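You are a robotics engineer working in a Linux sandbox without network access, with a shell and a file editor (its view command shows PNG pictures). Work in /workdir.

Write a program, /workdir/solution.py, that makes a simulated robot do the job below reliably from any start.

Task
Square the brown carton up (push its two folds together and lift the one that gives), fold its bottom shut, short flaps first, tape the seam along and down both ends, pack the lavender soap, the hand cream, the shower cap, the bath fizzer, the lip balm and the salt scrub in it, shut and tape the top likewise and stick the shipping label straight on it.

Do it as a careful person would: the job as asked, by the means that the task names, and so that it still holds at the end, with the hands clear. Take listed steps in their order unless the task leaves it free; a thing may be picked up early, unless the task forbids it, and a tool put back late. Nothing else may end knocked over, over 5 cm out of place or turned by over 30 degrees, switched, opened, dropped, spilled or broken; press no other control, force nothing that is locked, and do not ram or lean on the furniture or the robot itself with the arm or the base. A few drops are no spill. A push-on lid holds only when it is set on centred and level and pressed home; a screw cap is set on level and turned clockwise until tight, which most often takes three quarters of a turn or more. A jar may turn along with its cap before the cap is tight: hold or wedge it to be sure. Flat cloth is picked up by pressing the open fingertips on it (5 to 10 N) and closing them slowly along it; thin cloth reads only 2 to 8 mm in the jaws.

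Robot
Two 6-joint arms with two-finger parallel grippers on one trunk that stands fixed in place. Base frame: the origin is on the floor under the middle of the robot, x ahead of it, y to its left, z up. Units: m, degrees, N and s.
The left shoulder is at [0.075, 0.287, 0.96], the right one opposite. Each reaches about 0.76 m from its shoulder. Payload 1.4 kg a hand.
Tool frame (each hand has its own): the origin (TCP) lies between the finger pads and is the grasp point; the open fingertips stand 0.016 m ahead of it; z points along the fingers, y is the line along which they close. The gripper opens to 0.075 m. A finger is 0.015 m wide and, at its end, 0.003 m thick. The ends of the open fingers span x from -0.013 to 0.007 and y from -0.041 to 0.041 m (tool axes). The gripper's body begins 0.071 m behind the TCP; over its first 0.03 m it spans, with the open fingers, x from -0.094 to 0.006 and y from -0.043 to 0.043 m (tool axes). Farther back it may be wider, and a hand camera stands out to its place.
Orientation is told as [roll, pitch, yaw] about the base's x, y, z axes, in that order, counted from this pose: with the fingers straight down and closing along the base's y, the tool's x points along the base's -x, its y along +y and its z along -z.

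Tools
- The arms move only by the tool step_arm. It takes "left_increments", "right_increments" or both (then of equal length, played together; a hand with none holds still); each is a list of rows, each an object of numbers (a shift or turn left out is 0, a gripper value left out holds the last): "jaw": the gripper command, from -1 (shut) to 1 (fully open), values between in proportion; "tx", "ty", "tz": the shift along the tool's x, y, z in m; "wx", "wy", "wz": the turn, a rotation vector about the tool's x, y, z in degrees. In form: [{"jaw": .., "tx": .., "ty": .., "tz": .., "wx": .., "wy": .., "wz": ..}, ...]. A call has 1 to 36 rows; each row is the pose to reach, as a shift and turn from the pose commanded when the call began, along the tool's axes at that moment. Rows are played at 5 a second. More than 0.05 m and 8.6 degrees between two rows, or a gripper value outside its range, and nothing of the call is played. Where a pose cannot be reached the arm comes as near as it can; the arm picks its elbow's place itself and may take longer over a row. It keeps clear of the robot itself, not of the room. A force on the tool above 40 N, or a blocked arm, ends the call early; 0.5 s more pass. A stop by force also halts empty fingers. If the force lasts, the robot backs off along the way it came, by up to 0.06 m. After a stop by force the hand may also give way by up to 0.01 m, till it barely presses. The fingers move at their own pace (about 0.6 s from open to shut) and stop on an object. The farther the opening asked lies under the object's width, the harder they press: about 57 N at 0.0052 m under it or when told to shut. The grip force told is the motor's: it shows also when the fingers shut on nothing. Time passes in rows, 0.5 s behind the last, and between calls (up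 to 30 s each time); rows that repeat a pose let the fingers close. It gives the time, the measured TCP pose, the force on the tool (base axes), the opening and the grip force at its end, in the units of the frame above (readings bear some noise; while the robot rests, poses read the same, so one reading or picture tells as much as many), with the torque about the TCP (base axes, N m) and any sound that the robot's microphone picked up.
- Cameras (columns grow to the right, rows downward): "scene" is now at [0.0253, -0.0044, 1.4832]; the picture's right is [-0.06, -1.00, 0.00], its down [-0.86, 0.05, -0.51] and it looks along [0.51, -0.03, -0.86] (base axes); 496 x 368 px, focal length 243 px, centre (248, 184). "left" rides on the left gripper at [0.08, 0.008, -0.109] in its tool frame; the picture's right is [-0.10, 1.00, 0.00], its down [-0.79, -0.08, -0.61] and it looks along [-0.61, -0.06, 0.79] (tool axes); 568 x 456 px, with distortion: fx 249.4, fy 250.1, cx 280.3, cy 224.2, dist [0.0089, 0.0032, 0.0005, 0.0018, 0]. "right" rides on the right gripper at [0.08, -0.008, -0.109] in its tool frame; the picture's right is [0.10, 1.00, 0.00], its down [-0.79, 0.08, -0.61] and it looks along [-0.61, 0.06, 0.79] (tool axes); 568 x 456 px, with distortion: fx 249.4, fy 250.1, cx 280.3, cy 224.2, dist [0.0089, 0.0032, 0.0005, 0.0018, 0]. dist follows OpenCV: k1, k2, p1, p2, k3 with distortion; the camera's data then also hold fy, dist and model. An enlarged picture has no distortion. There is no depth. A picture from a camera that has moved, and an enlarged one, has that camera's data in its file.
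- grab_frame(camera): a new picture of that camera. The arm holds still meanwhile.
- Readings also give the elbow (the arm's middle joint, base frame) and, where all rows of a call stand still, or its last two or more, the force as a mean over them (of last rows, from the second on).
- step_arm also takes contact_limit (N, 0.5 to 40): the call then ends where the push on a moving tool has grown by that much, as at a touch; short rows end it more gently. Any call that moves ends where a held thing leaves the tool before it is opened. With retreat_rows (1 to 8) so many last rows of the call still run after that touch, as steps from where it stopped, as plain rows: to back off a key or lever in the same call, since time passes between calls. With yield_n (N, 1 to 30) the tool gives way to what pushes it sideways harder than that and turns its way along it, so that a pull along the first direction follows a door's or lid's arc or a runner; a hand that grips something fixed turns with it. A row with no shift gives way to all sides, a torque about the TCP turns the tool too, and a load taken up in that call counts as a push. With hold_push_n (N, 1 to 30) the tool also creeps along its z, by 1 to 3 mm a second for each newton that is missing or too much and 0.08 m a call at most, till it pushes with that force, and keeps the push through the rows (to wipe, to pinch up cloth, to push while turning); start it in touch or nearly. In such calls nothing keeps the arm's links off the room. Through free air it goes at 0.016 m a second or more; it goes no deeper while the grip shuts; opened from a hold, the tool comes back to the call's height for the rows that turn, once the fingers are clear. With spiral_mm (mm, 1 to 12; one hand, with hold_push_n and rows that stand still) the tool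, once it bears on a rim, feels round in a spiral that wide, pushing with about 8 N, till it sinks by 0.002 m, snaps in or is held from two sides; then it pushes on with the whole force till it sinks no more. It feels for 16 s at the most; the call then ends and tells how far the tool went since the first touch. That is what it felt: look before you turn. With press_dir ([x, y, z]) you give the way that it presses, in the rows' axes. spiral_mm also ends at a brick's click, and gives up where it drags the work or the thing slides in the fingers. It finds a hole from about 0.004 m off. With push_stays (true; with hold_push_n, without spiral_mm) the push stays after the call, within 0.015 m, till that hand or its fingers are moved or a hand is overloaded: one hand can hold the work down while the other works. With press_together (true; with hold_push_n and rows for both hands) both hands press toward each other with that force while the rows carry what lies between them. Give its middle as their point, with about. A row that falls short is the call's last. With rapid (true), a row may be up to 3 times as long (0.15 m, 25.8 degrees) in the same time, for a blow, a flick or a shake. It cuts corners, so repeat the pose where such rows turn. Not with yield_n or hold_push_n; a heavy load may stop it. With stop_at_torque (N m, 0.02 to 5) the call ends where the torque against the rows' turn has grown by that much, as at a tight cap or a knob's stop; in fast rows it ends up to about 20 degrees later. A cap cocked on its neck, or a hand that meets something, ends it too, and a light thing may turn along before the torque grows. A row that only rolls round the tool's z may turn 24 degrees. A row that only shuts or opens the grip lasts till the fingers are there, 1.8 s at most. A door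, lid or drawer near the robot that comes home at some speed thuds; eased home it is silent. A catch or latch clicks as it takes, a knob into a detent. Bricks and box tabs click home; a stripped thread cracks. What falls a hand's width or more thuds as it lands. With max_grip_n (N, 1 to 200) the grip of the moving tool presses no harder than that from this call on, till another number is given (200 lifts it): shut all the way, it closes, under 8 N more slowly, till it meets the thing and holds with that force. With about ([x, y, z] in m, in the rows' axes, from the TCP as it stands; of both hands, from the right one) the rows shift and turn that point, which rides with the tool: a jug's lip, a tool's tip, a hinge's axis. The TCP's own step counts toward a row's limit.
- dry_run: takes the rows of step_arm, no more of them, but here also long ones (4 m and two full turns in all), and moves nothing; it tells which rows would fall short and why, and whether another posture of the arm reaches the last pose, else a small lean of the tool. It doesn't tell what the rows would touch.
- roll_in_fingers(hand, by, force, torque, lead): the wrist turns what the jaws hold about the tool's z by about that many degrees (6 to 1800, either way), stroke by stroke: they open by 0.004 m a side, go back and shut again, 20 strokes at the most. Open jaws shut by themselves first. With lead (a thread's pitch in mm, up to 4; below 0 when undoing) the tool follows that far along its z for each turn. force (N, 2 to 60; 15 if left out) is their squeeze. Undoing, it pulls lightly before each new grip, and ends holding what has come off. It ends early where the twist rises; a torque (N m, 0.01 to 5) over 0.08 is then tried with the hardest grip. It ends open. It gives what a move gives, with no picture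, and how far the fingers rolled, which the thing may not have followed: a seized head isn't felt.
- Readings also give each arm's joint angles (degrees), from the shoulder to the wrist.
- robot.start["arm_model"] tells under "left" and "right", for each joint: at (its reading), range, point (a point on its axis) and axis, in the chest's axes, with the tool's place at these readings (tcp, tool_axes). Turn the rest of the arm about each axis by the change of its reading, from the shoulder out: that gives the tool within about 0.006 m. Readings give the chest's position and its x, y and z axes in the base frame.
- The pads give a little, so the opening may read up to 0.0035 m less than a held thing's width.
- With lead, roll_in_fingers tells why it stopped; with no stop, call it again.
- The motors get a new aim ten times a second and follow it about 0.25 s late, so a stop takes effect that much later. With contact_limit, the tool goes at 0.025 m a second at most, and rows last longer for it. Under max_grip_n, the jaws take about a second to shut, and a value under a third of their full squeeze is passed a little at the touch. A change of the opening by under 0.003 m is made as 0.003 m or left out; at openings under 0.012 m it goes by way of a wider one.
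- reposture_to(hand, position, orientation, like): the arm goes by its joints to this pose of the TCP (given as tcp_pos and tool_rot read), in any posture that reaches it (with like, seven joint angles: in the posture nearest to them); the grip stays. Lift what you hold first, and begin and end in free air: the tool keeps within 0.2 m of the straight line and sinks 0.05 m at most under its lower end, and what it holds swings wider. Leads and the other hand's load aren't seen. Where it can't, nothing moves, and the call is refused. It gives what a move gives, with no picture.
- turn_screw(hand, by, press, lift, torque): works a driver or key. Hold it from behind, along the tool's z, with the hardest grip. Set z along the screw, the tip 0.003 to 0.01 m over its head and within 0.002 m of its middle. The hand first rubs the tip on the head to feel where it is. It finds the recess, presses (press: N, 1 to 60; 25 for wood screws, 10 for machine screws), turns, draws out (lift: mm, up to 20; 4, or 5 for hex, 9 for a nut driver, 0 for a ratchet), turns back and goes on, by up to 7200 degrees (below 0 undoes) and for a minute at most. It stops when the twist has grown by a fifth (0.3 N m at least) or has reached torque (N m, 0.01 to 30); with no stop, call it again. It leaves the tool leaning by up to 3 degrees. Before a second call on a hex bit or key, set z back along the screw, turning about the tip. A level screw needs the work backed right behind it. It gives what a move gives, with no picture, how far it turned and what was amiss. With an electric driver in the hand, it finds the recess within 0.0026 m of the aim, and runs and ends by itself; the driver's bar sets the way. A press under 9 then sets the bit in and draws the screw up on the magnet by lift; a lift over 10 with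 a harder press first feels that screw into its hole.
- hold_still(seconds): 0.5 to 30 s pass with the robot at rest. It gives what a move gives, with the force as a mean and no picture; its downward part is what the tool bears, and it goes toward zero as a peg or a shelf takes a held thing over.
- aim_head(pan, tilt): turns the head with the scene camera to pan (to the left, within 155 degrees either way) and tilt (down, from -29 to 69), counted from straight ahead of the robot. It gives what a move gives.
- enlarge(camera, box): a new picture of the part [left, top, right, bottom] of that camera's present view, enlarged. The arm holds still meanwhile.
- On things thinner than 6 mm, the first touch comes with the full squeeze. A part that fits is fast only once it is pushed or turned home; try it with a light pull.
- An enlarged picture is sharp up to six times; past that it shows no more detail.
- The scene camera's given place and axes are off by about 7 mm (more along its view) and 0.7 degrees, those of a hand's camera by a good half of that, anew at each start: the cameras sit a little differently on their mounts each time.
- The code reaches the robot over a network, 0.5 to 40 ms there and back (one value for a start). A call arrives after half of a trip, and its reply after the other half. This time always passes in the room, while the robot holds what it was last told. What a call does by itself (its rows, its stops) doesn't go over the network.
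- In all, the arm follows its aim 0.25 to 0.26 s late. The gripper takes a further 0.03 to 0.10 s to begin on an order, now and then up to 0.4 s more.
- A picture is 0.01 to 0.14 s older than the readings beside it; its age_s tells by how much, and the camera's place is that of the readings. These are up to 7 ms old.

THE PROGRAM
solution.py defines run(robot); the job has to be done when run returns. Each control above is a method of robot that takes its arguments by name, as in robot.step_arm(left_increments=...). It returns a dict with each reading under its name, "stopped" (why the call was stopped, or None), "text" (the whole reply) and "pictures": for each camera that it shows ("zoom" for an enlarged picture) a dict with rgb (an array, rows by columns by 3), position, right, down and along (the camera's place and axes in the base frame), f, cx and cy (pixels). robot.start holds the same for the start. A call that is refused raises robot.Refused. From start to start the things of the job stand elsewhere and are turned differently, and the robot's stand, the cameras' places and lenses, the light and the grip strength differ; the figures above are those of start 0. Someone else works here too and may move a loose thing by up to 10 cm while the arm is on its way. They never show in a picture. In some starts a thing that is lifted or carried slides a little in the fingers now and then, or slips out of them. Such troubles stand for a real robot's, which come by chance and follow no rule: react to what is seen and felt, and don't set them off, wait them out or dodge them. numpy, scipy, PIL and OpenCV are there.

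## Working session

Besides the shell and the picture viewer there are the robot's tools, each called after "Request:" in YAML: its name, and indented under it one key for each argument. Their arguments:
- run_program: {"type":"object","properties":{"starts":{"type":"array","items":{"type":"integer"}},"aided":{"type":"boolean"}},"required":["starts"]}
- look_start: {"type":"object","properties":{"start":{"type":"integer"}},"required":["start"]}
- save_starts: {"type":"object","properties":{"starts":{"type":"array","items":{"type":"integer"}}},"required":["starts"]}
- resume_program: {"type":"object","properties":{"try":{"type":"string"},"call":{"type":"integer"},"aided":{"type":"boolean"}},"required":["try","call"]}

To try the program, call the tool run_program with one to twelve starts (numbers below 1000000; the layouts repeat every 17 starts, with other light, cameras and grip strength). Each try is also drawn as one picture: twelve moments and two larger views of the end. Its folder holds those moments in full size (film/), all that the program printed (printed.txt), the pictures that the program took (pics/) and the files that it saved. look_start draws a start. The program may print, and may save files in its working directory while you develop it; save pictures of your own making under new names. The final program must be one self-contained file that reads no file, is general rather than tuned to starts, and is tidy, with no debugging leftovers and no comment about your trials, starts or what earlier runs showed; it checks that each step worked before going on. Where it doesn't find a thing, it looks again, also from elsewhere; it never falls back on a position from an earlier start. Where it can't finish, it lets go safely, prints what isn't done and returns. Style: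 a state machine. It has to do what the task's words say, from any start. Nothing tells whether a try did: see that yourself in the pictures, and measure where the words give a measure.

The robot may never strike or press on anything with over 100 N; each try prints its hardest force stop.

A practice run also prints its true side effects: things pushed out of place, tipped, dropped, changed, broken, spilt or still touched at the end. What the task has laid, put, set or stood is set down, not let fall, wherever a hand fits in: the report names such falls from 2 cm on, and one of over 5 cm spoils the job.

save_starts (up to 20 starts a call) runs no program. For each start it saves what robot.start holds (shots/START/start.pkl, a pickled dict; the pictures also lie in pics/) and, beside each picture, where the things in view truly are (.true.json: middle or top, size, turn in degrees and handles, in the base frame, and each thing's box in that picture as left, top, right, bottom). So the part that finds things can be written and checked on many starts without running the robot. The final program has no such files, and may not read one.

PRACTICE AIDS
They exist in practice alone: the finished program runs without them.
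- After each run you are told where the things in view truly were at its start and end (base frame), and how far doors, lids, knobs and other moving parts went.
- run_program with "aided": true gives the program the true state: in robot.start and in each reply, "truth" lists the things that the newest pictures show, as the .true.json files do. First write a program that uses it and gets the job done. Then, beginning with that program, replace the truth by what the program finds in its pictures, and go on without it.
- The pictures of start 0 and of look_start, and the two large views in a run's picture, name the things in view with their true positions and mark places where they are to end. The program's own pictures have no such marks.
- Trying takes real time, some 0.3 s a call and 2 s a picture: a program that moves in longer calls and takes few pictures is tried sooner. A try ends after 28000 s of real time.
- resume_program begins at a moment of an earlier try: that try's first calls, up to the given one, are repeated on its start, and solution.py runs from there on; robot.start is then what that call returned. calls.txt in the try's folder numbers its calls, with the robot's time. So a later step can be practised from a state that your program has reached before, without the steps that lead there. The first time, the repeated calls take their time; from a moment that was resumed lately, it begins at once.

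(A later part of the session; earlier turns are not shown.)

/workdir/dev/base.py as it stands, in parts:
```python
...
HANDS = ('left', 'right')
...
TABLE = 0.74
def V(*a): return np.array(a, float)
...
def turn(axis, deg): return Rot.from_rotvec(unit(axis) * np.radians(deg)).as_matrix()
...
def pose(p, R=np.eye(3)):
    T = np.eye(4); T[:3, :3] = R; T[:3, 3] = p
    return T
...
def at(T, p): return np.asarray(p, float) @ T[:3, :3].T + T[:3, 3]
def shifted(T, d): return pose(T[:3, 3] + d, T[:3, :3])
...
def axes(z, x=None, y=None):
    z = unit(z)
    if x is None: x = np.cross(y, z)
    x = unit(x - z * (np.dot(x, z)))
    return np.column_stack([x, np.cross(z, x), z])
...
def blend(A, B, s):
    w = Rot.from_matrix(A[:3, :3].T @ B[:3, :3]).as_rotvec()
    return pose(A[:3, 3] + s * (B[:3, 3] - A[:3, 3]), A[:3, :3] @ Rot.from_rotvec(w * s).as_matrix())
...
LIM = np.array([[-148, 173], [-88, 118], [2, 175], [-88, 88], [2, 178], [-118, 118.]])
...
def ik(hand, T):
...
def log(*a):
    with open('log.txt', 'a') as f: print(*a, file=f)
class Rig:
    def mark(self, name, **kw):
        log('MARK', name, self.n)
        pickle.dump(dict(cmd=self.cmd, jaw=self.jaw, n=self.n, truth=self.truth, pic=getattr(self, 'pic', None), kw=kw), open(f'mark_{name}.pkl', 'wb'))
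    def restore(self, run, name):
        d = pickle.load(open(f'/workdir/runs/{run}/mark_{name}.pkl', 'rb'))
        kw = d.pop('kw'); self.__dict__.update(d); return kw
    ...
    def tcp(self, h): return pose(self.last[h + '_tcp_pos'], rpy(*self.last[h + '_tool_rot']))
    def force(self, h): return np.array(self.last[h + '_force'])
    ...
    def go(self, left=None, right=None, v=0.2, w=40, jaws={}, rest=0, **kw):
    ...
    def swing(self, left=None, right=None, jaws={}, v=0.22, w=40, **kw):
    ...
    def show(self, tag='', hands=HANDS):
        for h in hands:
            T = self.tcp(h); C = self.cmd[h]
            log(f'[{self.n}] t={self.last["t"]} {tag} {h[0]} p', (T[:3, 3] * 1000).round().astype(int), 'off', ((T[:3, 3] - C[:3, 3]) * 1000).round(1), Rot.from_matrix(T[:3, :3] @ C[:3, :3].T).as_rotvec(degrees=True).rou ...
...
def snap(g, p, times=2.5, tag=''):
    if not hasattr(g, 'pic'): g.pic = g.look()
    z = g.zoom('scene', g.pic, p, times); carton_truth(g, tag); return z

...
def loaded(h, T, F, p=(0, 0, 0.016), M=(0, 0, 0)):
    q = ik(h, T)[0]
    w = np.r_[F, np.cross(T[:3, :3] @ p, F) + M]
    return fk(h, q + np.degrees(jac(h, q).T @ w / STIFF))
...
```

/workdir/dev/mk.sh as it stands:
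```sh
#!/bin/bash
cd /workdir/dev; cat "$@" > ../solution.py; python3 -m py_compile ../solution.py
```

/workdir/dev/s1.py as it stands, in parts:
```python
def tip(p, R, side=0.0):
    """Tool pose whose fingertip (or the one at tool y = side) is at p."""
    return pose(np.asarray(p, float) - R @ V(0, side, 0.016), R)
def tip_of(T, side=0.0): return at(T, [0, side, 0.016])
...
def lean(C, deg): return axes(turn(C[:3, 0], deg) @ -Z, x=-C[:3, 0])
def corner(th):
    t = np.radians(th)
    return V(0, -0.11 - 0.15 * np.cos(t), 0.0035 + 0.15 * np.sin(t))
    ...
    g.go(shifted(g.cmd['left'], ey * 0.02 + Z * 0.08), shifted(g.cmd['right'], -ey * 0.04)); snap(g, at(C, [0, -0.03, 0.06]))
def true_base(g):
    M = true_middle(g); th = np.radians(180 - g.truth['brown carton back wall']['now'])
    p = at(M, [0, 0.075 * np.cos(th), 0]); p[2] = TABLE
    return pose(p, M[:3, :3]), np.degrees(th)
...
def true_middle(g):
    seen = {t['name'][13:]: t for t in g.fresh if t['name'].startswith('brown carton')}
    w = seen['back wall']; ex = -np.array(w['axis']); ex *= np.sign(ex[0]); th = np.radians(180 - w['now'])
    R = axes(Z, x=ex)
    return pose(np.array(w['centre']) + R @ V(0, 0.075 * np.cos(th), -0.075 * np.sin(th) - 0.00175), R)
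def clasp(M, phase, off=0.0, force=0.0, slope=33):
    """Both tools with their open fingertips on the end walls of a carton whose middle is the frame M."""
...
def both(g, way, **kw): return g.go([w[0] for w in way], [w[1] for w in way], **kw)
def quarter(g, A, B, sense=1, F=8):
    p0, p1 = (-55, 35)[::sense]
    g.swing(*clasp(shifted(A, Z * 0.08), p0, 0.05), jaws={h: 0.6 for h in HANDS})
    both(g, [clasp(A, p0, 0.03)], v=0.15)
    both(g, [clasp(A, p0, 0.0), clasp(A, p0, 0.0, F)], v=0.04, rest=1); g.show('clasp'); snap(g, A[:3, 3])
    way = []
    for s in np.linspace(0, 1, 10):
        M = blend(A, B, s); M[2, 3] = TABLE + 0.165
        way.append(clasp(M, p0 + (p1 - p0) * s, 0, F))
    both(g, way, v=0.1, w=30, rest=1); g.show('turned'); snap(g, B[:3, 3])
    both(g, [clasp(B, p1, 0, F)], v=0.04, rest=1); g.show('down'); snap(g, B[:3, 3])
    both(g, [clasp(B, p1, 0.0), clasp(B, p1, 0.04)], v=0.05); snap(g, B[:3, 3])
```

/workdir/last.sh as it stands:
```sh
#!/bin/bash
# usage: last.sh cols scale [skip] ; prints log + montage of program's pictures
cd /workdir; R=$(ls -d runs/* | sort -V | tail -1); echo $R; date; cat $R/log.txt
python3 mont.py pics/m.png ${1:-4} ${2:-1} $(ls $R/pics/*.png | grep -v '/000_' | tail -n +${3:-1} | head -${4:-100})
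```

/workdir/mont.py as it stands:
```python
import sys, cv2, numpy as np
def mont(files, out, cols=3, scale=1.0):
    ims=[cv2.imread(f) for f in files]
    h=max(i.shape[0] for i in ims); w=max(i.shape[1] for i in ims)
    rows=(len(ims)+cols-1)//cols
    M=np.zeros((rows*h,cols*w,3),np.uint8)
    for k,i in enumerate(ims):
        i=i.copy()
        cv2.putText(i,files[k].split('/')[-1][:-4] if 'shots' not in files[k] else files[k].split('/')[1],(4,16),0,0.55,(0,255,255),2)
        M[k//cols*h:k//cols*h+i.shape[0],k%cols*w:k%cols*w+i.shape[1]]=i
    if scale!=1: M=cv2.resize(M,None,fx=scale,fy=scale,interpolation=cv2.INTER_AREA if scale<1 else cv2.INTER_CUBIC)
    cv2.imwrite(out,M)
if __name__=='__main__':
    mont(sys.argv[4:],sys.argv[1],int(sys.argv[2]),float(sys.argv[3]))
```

Request:
resume_program:
  try: "021_start11"
  call: 35
  aided: true

```text
start 11: the program ran to its end; ended at 63 s after 11 calls; force stops 0; side effects: none; picture: runs/022_start11/film.png
truly, at the start (base frame, m): lavender soap middle [0.336, -0.424, 0.758], turned -1.0 degrees; brown carton inside top [0.382, 0.14, 0.818], turned -79.0 degrees; hand cream middle [0.356, -0.34, 0.759], turned -7.0 degrees; shower cap middle [0.342, -0.254, 0.757], turned -1.0 degrees; bath fizzer middle [0.457, -0.262, 0.762], turned -7.0 degrees; lip balm middle [0.459, -0.347, 0.754], turned -4.0 degrees; salt scrub middle [0.441, -0.428, 0.762], turned -4.0 degrees; shipping label middle [0.589, 0.221, 0.815], turned -99.0 degrees; brown carton front bottom flap middle [0.339, 0.132, 0.742], turned to 0.0 degrees (shut 90.0, open 0.0); brown carton back bottom flap middle [0.367, -0.015, 0.751], turned to 0.0 degrees (shut 90.0, open 0.0); brown carton left bottom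 flap middle [0.336, 0.167, 0.748], turned to 0.0 degrees (shut 90.0, open 0.0); brown carton right bottom flap middle [0.377, -0.049, 0.744], turned to -0.0 degrees (shut 90.0, open 0.0); gift tray middle [0.391, -0.342, 0.745], turned -4.0 degrees; brown carton back wall middle [0.454, 0.001, 0.751], turned to 178.0 degrees (shut 90.0, open 0.0); brown carton left wall middle [0.419, 0.183, 0.748], turned to 2.0 degrees (shut 90.0, open 0.0); brown carton right wall middle [0.461, -0.034, 0.744], turned to 2.0 degrees (shut 90.0, open 0.0)
truly, at the end (base frame, m): brown carton middle [0.368, 0.156, 0.742], turned -86.0 degrees; lavender soap middle [0.336, -0.424, 0.758], turned -1.0 degrees; brown carton inside top [0.323, 0.153, 0.818], turned -86.0 degrees; hand cream middle [0.356, -0.34, 0.759], turned -7.0 degrees; shower cap middle [0.342, -0.254, 0.757], turned -1.0 degrees; bath fizzer middle [0.457, -0.262, 0.762], turned -7.0 degrees; lip balm middle [0.459, -0.347, 0.754], turned -4.0 degrees; salt scrub middle [0.441, -0.428, 0.762], turned -4.0 degrees; shipping label middle [0.589, 0.221, 0.815], turned -99.0 degrees; brown carton left wall middle [0.364, 0.211, 0.795], turned to 41.7 degrees (shut 90.0, open 0.0); brown carton left top flap middle [0.449, 0.217, 0.795], turned to 0.0 degrees (shut 90.0, open 0.0); brown carton left bottom flap middle [0.279, 0.205, 0.795], turned to -0.0 degrees (shut 90.0, open 0.0); brown carton back wall middle [0.375, 0.044, 0.845], turned to 138.3 degrees (shut 90.0, open 0.0); brown carton front top flap middle [0.456, 0.162, 0.742], turned to 0.2 degrees (shut 90.0, open 0.0); brown carton back top flap middle [0.464, 0.05, 0.845], turned to 0.0 degrees (shut 90.0, open 0.0); brown carton right wall middle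 [0.379, -0.011, 0.792], turned to 41.7 degrees (shut 90.0, open 0.0)
truly, parts that move: brown carton front bottom flap turns from 90 (shut) to 0 (open) degrees: 0 at the start, 0 to 0.2 on the way, 0.2 at the end; brown carton back bottom flap turns from 90 (shut) to 0 (open) degrees: 0 at the start, 0 to 0 on the way, 0 at the end; brown carton left bottom flap turns from 90 (shut) to 0 (open) degrees: 0 at the start, 0 to 0 on the way, -0 at the end; brown carton right bottom flap turns from 90 (shut) to 0 (open) degrees: -0 at the start, -0 to -0 on the way, -0 at the end; brown carton back wall turns from 90 (shut) to 0 (open) degrees: 178 at the start, 57.1 to 178 on the way, 138.3 at the end; brown carton left wall turns from 90 (shut) to 0 (open) degrees: 2 at the start, 2 to 122.9 on the way, 41.7 at the end; brown carton right wall turns from 90 (shut) to 0 (open) degrees: 2 at the start, 2 to 61.9 on the way, 41.7 at the end; brown carton back top flap turns from 90 (shut) to 0 (open) degrees: 0 at the start, 0 to 0 on the way, 0 at the end
```

```bash
cd /workdir; ./last.sh 4 0.75 3
```

```text
runs/022_start11
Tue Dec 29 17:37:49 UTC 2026
    :[0.372, 0.097, 0.742]y-88t0 bw=118.1 inside:[0.328, 0.095, 0.818]y-88t lB=0.0 lT=0.0 lw=61.9 rB=-0.0 rT=-0.0 rw=61.9
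[39] t=53.8 clasp l p [357 187 819] off [0.2 1.1 0.8] [ 0.4 -0.8  0.3] F [ 0.7  2.  -0.2] w 0.0594
[39] t=53.8 clasp r p [369 -63 816] off [ 4.9 -1.2 -3. ] [-0.6  0.  -1.2] F [ 1.7 -1.4 -0.3] w 0.0602
    :[0.394, 0.077, 0.766]y-77t13 bB=0.0 inside:[0.347, 0.084, 0.841]y-77t lB=0.0 lT=0.0 lw=61.9 rB=-0.0 rT=-0.0 rw=61.9
[41] t=59.2 turned l p [387 145 919] off [0.3 1.1 1.6] [-0.2 -0.6  0.3] F [0.5 0.5 0.7] w 0.0597
[41] t=59.2 turned r p [ 388 -104  916] off [ 1.5  0.  -0.8] [-0.3 -0.3 -0.2] F [-2.8  1.6  0.7] w 0.0602
    :[0.368, 0.115, 0.742]y-90t0 bB=0.0 bT=0.0 bw=118.7 inside:[0.323, 0.114, 0.818]y-90t lT=0.0 lw=61.3 rT=-0.0 rw=61.3
[43] t=61.0 down l p [386 145 881] off [-0.7  0.6  3. ] [-0.4 -0.1  0.4] F [ 1.2 -1.1  0.7] w 0.0597
[43] t=61.0 down r p [ 388 -104  878] off [ 1.2  0.  -0.2] [-0.3 -0.2 -0.1] F [0.1 0.6 1. ] w 0.0602
    :[0.368, 0.147, 0.742]y-87t0 bT=0.0 bw=136.9 inside:[0.323, 0.145, 0.818]y-87t lB=-0.0 lT=0.0 lw=43.1 rT=-0.0 rw=43.1
    :[0.368, 0.156, 0.742]y-86t0 bT=0.0 bw=138.3 fT=0.2 inside:[0.323, 0.153, 0.818]y-86t lB=-0.0 lT=0.0 lw=41.7 rw=41.7
MARK stood 46
```

View /workdir/pics/m.png

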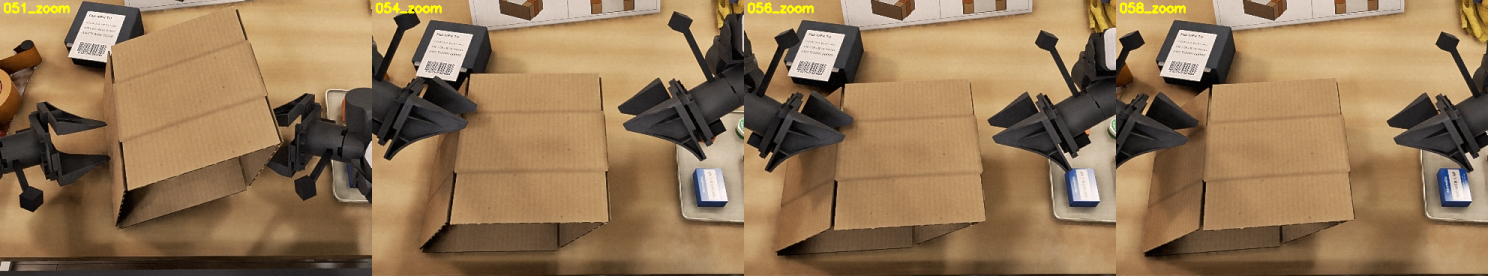

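```bash
cd /workdir/dev; python3 - <<'EOF'
s=open('s1.py').read()
a=s.index('def true_base')
s=s[:a]+'''def fork(C, th, W=0.045, deg=22):
    t, l = np.radians(max(th, 90 - deg)), np.radians(deg)
    dy = W * np.cos(l) - 0.0035 / np.sin(t) + (W * np.sin(l) - 0.0035) / np.tan(t)
    return tip(at(C, corner(th) + V(0, dy, 0.0035)), lean(C, deg), W / 2)
def overbend(g, C, th0):
    ey = C[:3, 1]; A = tip(at(C, [0, 0.115, 0.008]), lean(C, -40))
    F = fork(C, th0)
    g.go(shifted(A, ey * 0.02 + Z * 0.02), shifted(F, Z * 0.03 - ey * 0.015), jaws={'right': 0.045 / 0.0375 - 1})
    g.go([shifted(A, ey * 0.01), A], [shifted(F, Z * 0.003 - ey * 0.012), F], v=0.06); snap(g, at(C, [0, -0.03, 0.06]))
    def stage(th, H, N): return loaded('right', fork(C, th), ey * H - Z * N)
    g.go(None, [stage(t, 4, np.interp(t, [70, 100], [1, 7])) for t in np.linspace(th0 + 8, 104, 5)], v=0.08, rest=1); g.show('104'); snap(g, at(C, [0, -0.03, 0.06]))
    g.go([shifted(A, ey * 0.05 + Z * 0.03), shifted(A, ey * 0.12 + Z * 0.13)], v=0.12)
    g.go(None, [stage(t, 0, 7) for t in (112, 120, 128, 135)], v=0.06, rest=1); g.show('135'); snap(g, at(C, [0, -0.03, 0.06]))
    g.go(None, [stage(t, 0, n) for t, n in ((125, 3), (112, 3), (100, 2), (90, 0), (80, -6), (72, -12))], v=0.06); g.show('80')
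    g.go(None, shifted(g.cmd['right'], Z * 0.04 - ey * 0.06)); snap(g, at(C, [0, -0.03, 0.06]))
'''+s[a:]
a=s.index('def quarter')
s=s[:a]+'''def quarter(g, A, B, sense=1, F=8):
    p0, p1 = (-55, 35)[::sense]
    g.swing(*clasp(shifted(A, Z * 0.08), p0, 0.05), jaws={h: 0.6 for h in HANDS})
    both(g, [clasp(A, p0, 0.035), clasp(A, p0, 0.012)], v=0.1)
    both(g, [clasp(A, p0, -0.025)], v=0.02, contact_limit=5)
    off = np.linalg.norm(tip_of(g.tcp('left')) - tip_of(g.tcp('right'))) / 2 - 0.1155; log('off', off)
    both(g, [clasp(A, p0, off, F)], v=0.04, rest=1); g.show('clasp'); snap(g, A[:3, 3])
    way = []
    for s in np.linspace(0, 1, 10):
        M = blend(A, B, s); M[2, 3] = TABLE + 0.17
        way.append(clasp(M, p0 + (p1 - p0) * s, off, F))
    both(g, way, v=0.1, w=30, rest=1); g.show('turned'); snap(g, B[:3, 3])
    both(g, [clasp(B, p1, off, F)], v=0.04, rest=1); g.show('down'); snap(g, B[:3, 3])
    both(g, [clasp(B, p1, off), clasp(B, p1, 0.04)], v=0.05); snap(g, B[:3, 3])
'''
open('s1.py','w').write(s)
EOF
cat > e12.py <<'EOF'
def run(robot):
    g=Rig(robot); kw=g.restore('021_start11','sq'); snap(g,V(0.37,0.05,0.8))
    overbend(g,*true_base(g)); g.mark('sq2')
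    A=true_middle(g)
    quarter(g,A,pose([0.38,0.02,TABLE+0.126]),F=10); g.mark('stood')
EOF
./mk.sh base.py s1.py e12.py
```

```text
(no output)
```

Request:
resume_program:
  try: "021_start11"
  call: 35
  aided: true

```text
start 11: the program ran to its end; ended at 78 s after 23 calls; force stops 0; side effects: pc carton back is still touched; picture: runs/023_start11/film.png
truly, at the start (base frame, m): lavender soap middle [0.336, -0.424, 0.758], turned -1.0 degrees; brown carton inside top [0.382, 0.14, 0.818], turned -79.0 degrees; hand cream middle [0.356, -0.34, 0.759], turned -7.0 degrees; shower cap middle [0.342, -0.254, 0.757], turned -1.0 degrees; bath fizzer middle [0.457, -0.262, 0.762], turned -7.0 degrees; lip balm middle [0.459, -0.347, 0.754], turned -4.0 degrees; salt scrub middle [0.441, -0.428, 0.762], turned -4.0 degrees; shipping label middle [0.589, 0.221, 0.815], turned -99.0 degrees; brown carton front bottom flap middle [0.339, 0.132, 0.742], turned to 0.0 degrees (shut 90.0, open 0.0); brown carton back bottom flap middle [0.367, -0.015, 0.751], turned to 0.0 degrees (shut 90.0, open 0.0); brown carton left bottom flap middle [0.336, 0.167, 0.748], turned to 0.0 degrees (shut 90.0, open 0.0); brown carton right bottom flap middle [0.377, -0.049, 0.744], turned to -0.0 degrees (shut 90.0, open 0.0); gift tray middle [0.391, -0.342, 0.745], turned -4.0 degrees; brown carton back wall middle [0.454, 0.001, 0.751], turned to 178.0 degrees (shut 90.0, open 0.0); brown carton left wall middle [0.419, 0.183, 0.748], turned to 2.0 degrees (shut 90.0, open 0.0); brown carton right wall middle [0.461, -0.034, 0.744], turned to 2.0 degrees (shut 90.0, open 0.0)
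truly, at the end (base frame, m): brown carton middle [0.366, 0.177, 0.742], turned -86.0 degrees; lavender soap middle [0.336, -0.424, 0.758], turned -1.0 degrees; brown carton inside top [0.322, 0.174, 0.818], turned -86.0 degrees; hand cream middle [0.356, -0.34, 0.759], turned -7.0 degrees; shower cap middle [0.342, -0.254, 0.757], turned -1.0 degrees; bath fizzer middle [0.457, -0.262, 0.762], turned -7.0 degrees; lip balm middle [0.459, -0.347, 0.754], turned -4.0 degrees; salt scrub middle [0.441, -0.428, 0.762], turned -4.0 degrees; shipping label middle [0.589, 0.221, 0.815], turned -99.0 degrees; brown carton left wall middle [0.362, 0.233, 0.796], turned to 42.2 degrees (shut 90.0, open 0.0); brown carton left top flap middle [0.447, 0.238, 0.795], turned to 1.2 degrees (shut 90.0, open 0.0); brown carton back wall middle [0.373, 0.066, 0.846], turned to 137.8 degrees (shut 90.0, open 0.0); brown carton back top flap middle [0.462, 0.072, 0.846], turned to 0.0 degrees (shut 90.0, open 0.0); brown carton left bottom flap middle [0.278, 0.227, 0.796], turned to 0.0 degrees (shut 90.0, open 0.0); brown carton front top flap middle [0.455, 0.183, 0.742], turned to 0.9 degrees (shut 90.0, open 0.0); brown carton back bottom flap middle [0.285, 0.061, 0.846], turned to 0.0 degrees (shut 90.0, open 0.0)
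truly, parts that move: brown carton front bottom flap turns from 90 (shut) to 0 (open) degrees: 0 at the start, 0 to 0.2 on the way, 0.2 at the end; brown carton back bottom flap turns from 90 (shut) to 0 (open) degrees: 0 at the start, 0 to 0 on the way, 0 at the end; brown carton left bottom flap turns from 90 (shut) to 0 (open) degrees: 0 at the start, 0 to 0 on the way, 0 at the end; brown carton right bottom flap turns from 90 (shut) to 0 (open) degrees: -0 at the start, -0 to -0 on the way, -0 at the end; brown carton back wall turns from 90 (shut) to 0 (open) degrees: 178 at the start, 45 to 178 on the way, 137.8 at the end; brown carton left wall turns from 90 (shut) to 0 (open) degrees: 2 at the start, 2 to 135 on the way, 42.2 at the end; brown carton right wall turns from 90 (shut) to 0 (open) degrees: 2 at the start, 2 to 135 on the way, 43 at the end; brown carton left top flap turns from 90 (shut) to 0 (open) degrees: 0 at the start, 0 to 2.3 on the way, 1.2 at the end
```

```bash
cd /workdir; ./last.sh 4 0.75 3
```

```text
runs/023_start11
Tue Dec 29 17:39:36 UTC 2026
    :[0.372, 0.097, 0.742]y-88t0 bB=0.0 bw=118.1 lB=0.0 lT=0.0 lw=61.9 rB=-0.0 rT=-0.0 rw=61.9
    :[0.372, 0.101, 0.742]y-88t0 bT=0.0 bw=119.3 lB=0.0 lT=0.0 lw=60.7 rB=-0.0 rT=-0.0 rw=60.7
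[40] t=52.7 104 l p [368 226 759] off [-1.4  3.  -1.3] [ 0.6 -0.1 -0. ] F [ 2.   2.2 -1.2] w 0.0
[40] t=52.7 104 r p [377  40 900] off [-0.4  4.3  5.6] [1.9 0.2 0.1] F [-2.3 -2.9  3.9] w 0.0448
    :[0.372, 0.1, 0.742]y-88t0 bT=0.0 bw=76.2 lB=0.0 lT=2.3 lw=103.8 rB=-0.0 rT=-0.0 rw=103.8
[43] t=57.4 135 l p [365 342 890] off [-0.8 -0.3 -0.2] [-0.5 -0.1  0.4] F [-0.3  0.3 -1.5] w 0.0
[43] t=57.4 135 r p [374  90 861] off [ 1.6  6.8 10.8] [2.6 0.1 0.6] F [-1.  -2.6  9. ] w 0.0448
    :[0.374, 0.089, 0.742]y-88t0 bT=0.0 bw=45.0 fT=0.1 inside:[0.329, 0.087, 0.818]y-88t lw=135.0 rB=-0.0 rT=-0.0 rw=135.0
[45] t=61.0 80 l p [365 343 890] off [-0.7 -0.2 -0.1] [-0.5 -0.1  0.4] F [-0.1  0.3 -0.3] w 0.0
[45] t=61.0 80 r p [379 -34 907] off [ 2.6  0.  -1.6] [-0.3  0.2 -0.6] F [1.9 1.1 1.2] w 0.0446
    :[0.373, 0.087, 0.742]y-88t0 bB=0.0 bT=0.0 bw=100.8 lw=79.2 rB=-0.0 rT=-0.0 rw=79.2
MARK sq2 47
   call 50 | stopped in row 6 (right hand): CONTACT
off 0.000601337949792044
[51] t=69.4 clasp l p [356 198 825] off [ 0.8  0.6 -1. ] [ 0.3 -0.   0.7] F [-0.5  1.8 -0.5] w 0.0597
[51] t=69.4 clasp r p [375 -52 822] off [ 9.7 -0.7 -5.5] [-1.1  1.  -2.8] F [-0.2 -2.2 -0.3] w 0.0597
    :[0.387, 0.076, 0.764]y-81t12 fB=0.2 inside:[0.34, 0.085, 0.839]y-81t lB=0.0 lT=1.3 lw=73.4 rB=-0.0 rT=-0.0 rw=73.4
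[53] t=74.8 turned l p [386 144 923] off [-0.9 -0.2  0.8] [-0.2 -0.4  0.1] F [-1.9 -0.2  0.5] w 0.0597
[53] t=74.8 turned r p [ 392 -103  919] off [ 4.9  1.9 -3.7] [-0.9  0.4 -1.4] F [0.4 1.4 0.6] w 0.0597
    :[0.366, 0.106, 0.742]y-91t0 bB=0.0 bT=0.0 bw=109.9 inside:[0.321, 0.107, 0.818]y-91t lT=1.3 lw=70.1 rT=-0.0 rw=70.1
[55] t=76.8 down l p [387 143 884] off [-0.2 -1.9  5.8] [-1.4 -0.4  0.5] F [-0.3 -0.6  1.8] w 0.0594
[55] t=76.8 down r p [ 391 -103  875] off [ 4.2  1.5 -3.4] [-0.8  0.8 -1.5] F [0.7 0.3 1.1] w 0.0597
    :[0.367, 0.156, 0.742]y-88t0 bB=0.0 bT=0.0 bw=137.0 inside:[0.323, 0.155, 0.818]y-88t lT=1.3 lw=43.0 rT=-0.0 rw=43.0
    :[0.366, 0.177, 0.742]y-86t0 bB=0.0 bT=0.0 bw=137.8 fT=0.9 inside:[0.322, 0.174, 0.818]y-86t lB=0.0 lT=1.2 lw=42.2
MARK stood 58
```

View /workdir/pics/m.png

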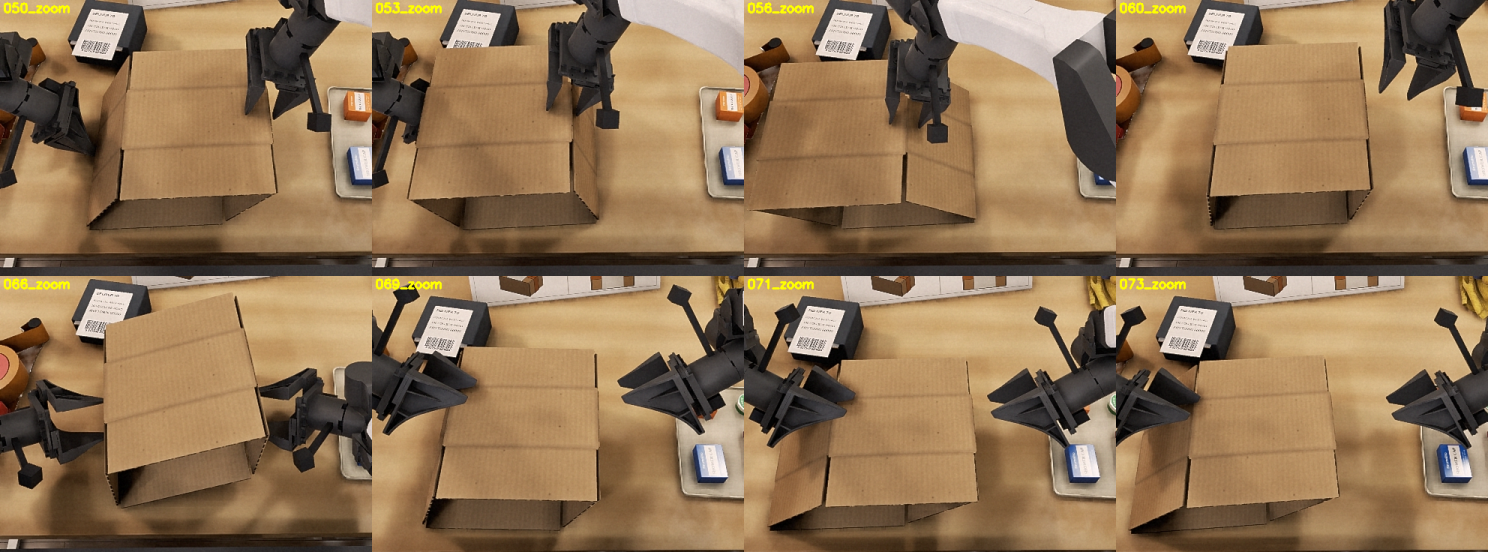

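```bash
cd /workdir/dev
python3 - <<'EOF'
s=open('s1.py').read()
s=s.replace("""    both(g, [clasp(A, p0, -0.025)], v=0.02, contact_limit=5)
    off = np.linalg.norm(tip_of(g.tcp('left')) - tip_of(g.tcp('right'))) / 2 - 0.1155; log('off', off)
    both(g, [clasp(A, p0, off, F)], v=0.04, rest=1); g.show('clasp'); snap(g, A[:3, 3])
""","""    off = -0.004
    for k in range(5):
        both(g, [clasp(A, p0, off, F)], v=0.03, rest=2)
        got = (g.force('left') - g.force('right')) @ A[:3, 1] / 2; log('off', off, got, np.linalg.norm(tip_of(g.tcp('left')) - tip_of(g.tcp('right'))))
        if got > F - 1.5: break
        off -= np.clip((F - got) * 0.0005, 0.002, 0.005)
    g.show('clasp'); snap(g, A[:3, 3])
""")
open('s1.py','w').write(s)
EOF
cat > e12.py <<'EOF'
def run(robot):
    g=Rig(robot); kw=g.restore('023_start11','sq2'); snap(g,V(0.37,0.05,0.8))
    A=true_middle(g)
    quarter(g,A,pose([0.38,0.02,TABLE+0.126]),F=10); g.mark('stood')
EOF
./mk.sh base.py s1.py e12.py
```

```text
(no output)
```

Request:
resume_program:
  try: "023_start11"
  call: 47
  aided: true

```text
start 11: the program ran to its end; ended at 82 s after 15 calls; force stops 0; side effects: pc carton right is still touched; picture: runs/024_start11/film.png
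truly, at the start (base frame, m): lavender soap middle [0.336, -0.424, 0.758], turned -1.0 degrees; brown carton inside top [0.382, 0.14, 0.818], turned -79.0 degrees; hand cream middle [0.356, -0.34, 0.759], turned -7.0 degrees; shower cap middle [0.342, -0.254, 0.757], turned -1.0 degrees; bath fizzer middle [0.457, -0.262, 0.762], turned -7.0 degrees; lip balm middle [0.459, -0.347, 0.754], turned -4.0 degrees; salt scrub middle [0.441, -0.428, 0.762], turned -4.0 degrees; shipping label middle [0.589, 0.221, 0.815], turned -99.0 degrees; brown carton front bottom flap middle [0.339, 0.132, 0.742], turned to 0.0 degrees (shut 90.0, open 0.0); brown carton back bottom flap middle [0.367, -0.015, 0.751], turned to 0.0 degrees (shut 90.0, open 0.0); brown carton left bottom flap middle [0.336, 0.167, 0.748], turned to 0.0 degrees (shut 90.0, open 0.0); brown carton right bottom flap middle [0.377, -0.049, 0.744], turned to -0.0 degrees (shut 90.0, open 0.0); gift tray middle [0.391, -0.342, 0.745], turned -4.0 degrees; brown carton back wall middle [0.454, 0.001, 0.751], turned to 178.0 degrees (shut 90.0, open 0.0); brown carton left wall middle [0.419, 0.183, 0.748], turned to 2.0 degrees (shut 90.0, open 0.0); brown carton right wall middle [0.461, -0.034, 0.744], turned to 2.0 degrees (shut 90.0, open 0.0)
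truly, at the end (base frame, m): brown carton middle [0.424, 0.002, 0.742], turned -98.0 degrees; lavender soap middle [0.336, -0.424, 0.758], turned -1.0 degrees; hand cream middle [0.356, -0.34, 0.759], turned -7.0 degrees; shower cap middle [0.342, -0.254, 0.757], turned -1.0 degrees; bath fizzer middle [0.457, -0.262, 0.762], turned -7.0 degrees; lip balm middle [0.459, -0.347, 0.754], turned -4.0 degrees; salt scrub middle [0.441, -0.428, 0.762], turned -4.0 degrees; shipping label middle [0.589, 0.221, 0.815], turned -99.0 degrees; brown carton right wall middle [0.406, -0.122, 0.817], turned to 79.7 degrees (shut 90.0, open 0.0); brown carton right bottom flap middle [0.322, -0.11, 0.817], turned to 0.1 degrees (shut 90.0, open 0.0); brown carton left bottom flap middle [0.355, 0.112, 0.818], turned to 0.0 degrees (shut 90.0, open 0.0); brown carton right top flap middle [0.49, -0.135, 0.817], turned to -0.0 degrees (shut 90.0, open 0.0); brown carton left wall middle [0.439, 0.099, 0.818], turned to 79.7 degrees (shut 90.0, open 0.0); brown carton back wall middle [0.421, -0.025, 0.893], turned to 100.3 degrees (shut 90.0, open 0.0); brown carton back bottom flap middle [0.333, -0.012, 0.893], turned to 0.1 degrees (shut 90.0, open 0.0); brown carton back top flap middle [0.508, -0.038, 0.893], turned to 0.0 degrees (shut 90.0, open 0.0)
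truly, parts that move: brown carton front bottom flap turns from 90 (shut) to 0 (open) degrees: 0 at the start, 0 to 0.2 on the way, 0.2 at the end; brown carton back bottom flap turns from 90 (shut) to 0 (open) degrees: 0 at the start, 0 to 0.1 on the way, 0.1 at the end; brown carton left bottom flap turns from 90 (shut) to 0 (open) degrees: 0 at the start, 0 to 0 on the way, 0 at the end; brown carton right bottom flap turns from 90 (shut) to 0 (open) degrees: -0 at the start, -0 to 0.1 on the way, 0.1 at the end; brown carton back wall turns from 90 (shut) to 0 (open) degrees: 178 at the start, 45 to 178 on the way, 100.3 at the end; brown carton left wall turns from 90 (shut) to 0 (open) degrees: 2 at the start, 2 to 135 on the way, 79.7 at the end; brown carton right wall turns from 90 (shut) to 0 (open) degrees: 2 at the start, 2 to 135 on the way, 79.7 at the end; brown carton left top flap turns from 90 (shut) to 0 (open) degrees: 0 at the start, 0 to 2.3 on the way, 1.3 at the end
```

```bash
cd /workdir; ./last.sh 4 0.75 3
```

```text
runs/024_start11
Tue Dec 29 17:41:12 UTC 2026
    :[0.373, 0.087, 0.742]y-88t0 bB=0.0 bT=0.0 bw=100.8 lw=79.2 rB=-0.0 rT=-0.0 rw=79.2
off -0.004 1.8025585295341078 0.21462009757146844
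off -0.008098720735232946 1.9884099078563606 0.20719057698861545
off -0.012104515781304765 1.498801438082684 0.1986129770774676
off -0.016355115062263424 2.166267678508839 0.18965874835579313
off -0.020271981223009005 2.613909708016201 0.18311024830249828
[55] t=72.9 clasp l p [354 177 827] off [-1.6  0.7  0.9] [-0.2 -0.2 -0.2] F [-0.6  2.1  2.8] w 0.0597
[55] t=72.9 clasp r p [369 -33 825] off [ 5.  -1.9 -2.1] [-0.4  0.3 -1. ] F [ 0.2 -3.1  1.8] w 0.0597
    :[0.395, 0.083, 0.793]y-74t28 fB=0.2 fT=0.1 inside:[0.343, 0.106, 0.861]y-74t lB=0.0 lT=1.3 lw=45.0 rB=-0.0 rw=45.0
[57] t=78.2 turned l p [388 121 928] off [1.  0.6 6. ] [-1.4 -0.6  0.4] F [-2.8  1.2  1.4] w 0.0594
[57] t=78.2 turned r p [387 -80 920] off [ 1.  -0.2 -2.9] [-0.9 -0.4  0.1] F [-2.7 -0.1  0.3] w 0.0597
    :[0.417, -0.003, 0.837]y-79t60 bB=0.0 bT=0.0 bw=126.6 fB=0.2 inside:[0.361, 0.054, 0.875]y-79t lw=53.4 rB=-0.0 rw=53.4
[59] t=80.2 down l p [386 121 881] off [-0.4  1.   3.2] [-0.7 -0.2  0.2] F [-0.9  1.   1.4] w 0.0597
[59] t=80.2 down r p [388 -80 881] off [1.7 0.2 2. ] [ 0.6 -0.1 -0.2] F [-2.3 -0.6  0.9] w 0.0597
    :[0.429, 0.008, 0.818]y-91t43 bB=0.0 bw=129.0 fB=0.2 inside:[0.389, 0.063, 0.876]y-91t lB=0.0 lw=51.0 rB=0.0 rw=51.0
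    :[0.424, 0.002, 0.742]y-98t0 bB=0.1 bT=0.0 bw=100.3 lB=0.0 lw=79.7 rB=0.1 rT=-0.0 rw=79.7
MARK stood 62
```

View /workdir/pics/m.png

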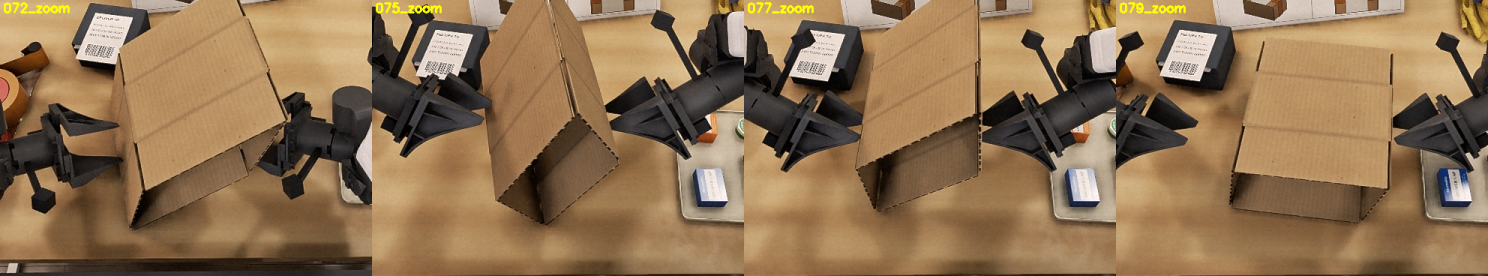

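```bash
cd /workdir/dev
cat > /tmp/v.py <<'EOF'
exec(open('/workdir/dev/tools.py').read()); exec(open('/workdir/dev/s1.py').read())
for h in HANDS:
 for cam in (1,-1):
  for yc in (0.0,0.06,0.12):
   for xc in (0.34,0.38,0.42):
    row=''
    for p,dx,z in ((0,-0.14,0.155),(0,-0.055,0.155),(20,-0.03,0.22),(45,0.01,0.25),(70,0.05,0.235),(90,0.075,0.19),(90,0.075,0.27)):
      R=turn(Y,p)@axes(X,x=Y*cam); T=pose([xc+dx,yc,TABLE+z],R); q,r=ik(h,T); row+=' %4d(%d)'%(r,np.argmin(np.minimum(q-LIM[:,0],LIM[:,1]-q)))
    print(h,cam,yc,xc,row)
EOF
python3 /tmp/v.py
```

```text
left 1 0.0 0.34   -29(3)   -1(3)   22(4)   43(3)   18(3)  -12(3)  -39(3)
left 1 0.0 0.38    -2(3)    0(3)   26(4)   46(3)   14(3)  -29(3)  -65(3)
left 1 0.0 0.42    -1(3)    2(3)   30(4)   48(3)    1(3)  -58(3)  -92(3)
left 1 0.06 0.34   -17(3)  -13(3)   24(4)   50(3)   25(3)    7(3)  -21(3)
left 1 0.06 0.38   -14(3)  -11(3)   29(4)   53(4)   23(3)   -4(3)  -33(3)
left 1 0.06 0.42   -13(3)   -8(3)   34(4)   55(3)   19(3)  -25(3)  -61(3)
left 1 0.12 0.34    -6(3)  -28(3)   26(2)   53(4)   30(3)   13(3)   -6(3)
left 1 0.12 0.38   -30(3)  -24(3)   28(2)   57(4)   29(3)    7(3)  -22(3)
left 1 0.12 0.42   -28(3)  -19(3)   31(2)   60(4)   26(3)   -7(3)  -35(3)
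left -1 0.0 0.34   -12(3)  -19(3)  -15(5)  -18(5)  -13(5)   -7(5)  -12(3)
left -1 0.0 0.38   -21(3)  -17(3)   -5(5)  -12(5)   -9(5)   -4(5)  -21(3)
left -1 0.0 0.42   -20(3)  -13(3)    1(5)   -7(5)   -6(5)  -12(3)  -48(3)
left -1 0.06 0.34    -1(3)  -36(3)   -7(5)  -10(5)   -5(5)    0(5)   -3(3)
left -1 0.06 0.38   -40(3)  -31(3)    1(5)   -5(5)   -2(5)    1(5)  -14(3)
left -1 0.06 0.42   -37(3)  -25(3)    6(5)    0(5)    0(5)    0(3)  -25(3)
left -1 0.12 0.34     8(4)  -64(3)    1(5)   -1(5)    2(5)    7(5)    0(3)
left -1 0.12 0.38   -72(3)  -52(3)    8(5)    3(5)    5(5)    9(5)   -6(3)
left -1 0.12 0.42   -65(3)  -40(3)   13(5)    7(5)    8(5)    6(3)  -21(3)
right 1 0.0 0.34   -12(3)  -19(3)  -15(5)  -18(5)  -13(5)   -7(5)  -12(3)
right 1 0.0 0.38   -21(3)  -17(3)   -5(5)  -12(5)   -9(5)   -4(5)  -21(3)
right 1 0.0 0.42   -20(3)  -13(3)    1(5)   -7(5)   -6(5)  -12(3)  -48(3)
right 1 0.06 0.34   -23(3)   -7(3)  -21(5)  -24(5)  -19(5)  -13(5)  -23(3)
right 1 0.06 0.38    -8(3)   -5(3)  -10(5)  -18(5)  -15(5)  -13(3)  -49(3)
right 1 0.06 0.42    -7(3)   -2(3)   -3(5)  -13(5)  -12(5)  -42(3)  -77(3)
right 1 0.12 0.34   -36(3)    4(3)  -25(5)  -29(5)  -24(5)  -23(5)  -59(5)
right 1 0.12 0.38     0(4)    5(3)  -15(5)  -23(5)  -20(5)  -49(5)  -83(3)
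right 1 0.12 0.42     4(3)    7(3)   -8(5)  -18(5)  -19(5)  -77(5) -110(3)
right -1 0.0 0.34   -29(3)   -1(3)   22(4)   43(3)   18(3)  -12(3)  -39(3)
right -1 0.0 0.38    -2(3)    0(3)   26(4)   46(3)   14(3)  -29(3)  -65(3)
right -1 0.0 0.42    -1(3)    2(3)   30(4)   48(3)    1(3)  -58(3)  -92(3)
right -1 0.06 0.34   -43(3)    6(4)   21(4)   34(3)    0(3)  -42(3)  -77(3)
right -1 0.06 0.38     0(4)   10(3)   24(4)   36(3)  -17(3)  -67(3) -101(3)
right -1 0.06 0.42     5(4)   12(3)   28(4)   37(3)  -39(3)  -94(3) -126(3)
right -1 0.12 0.34   -71(3)    5(4)   20(4)   15(3)  -44(3)  -85(3) -118(3)
right -1 0.12 0.38     0(4)   10(4)   23(4)    6(3)  -62(3) -109(3) -140(3)
right -1 0.12 0.42     4(4)   14(4)   26(4)   -6(2)  -82(3) -134(3) -164(3)
```

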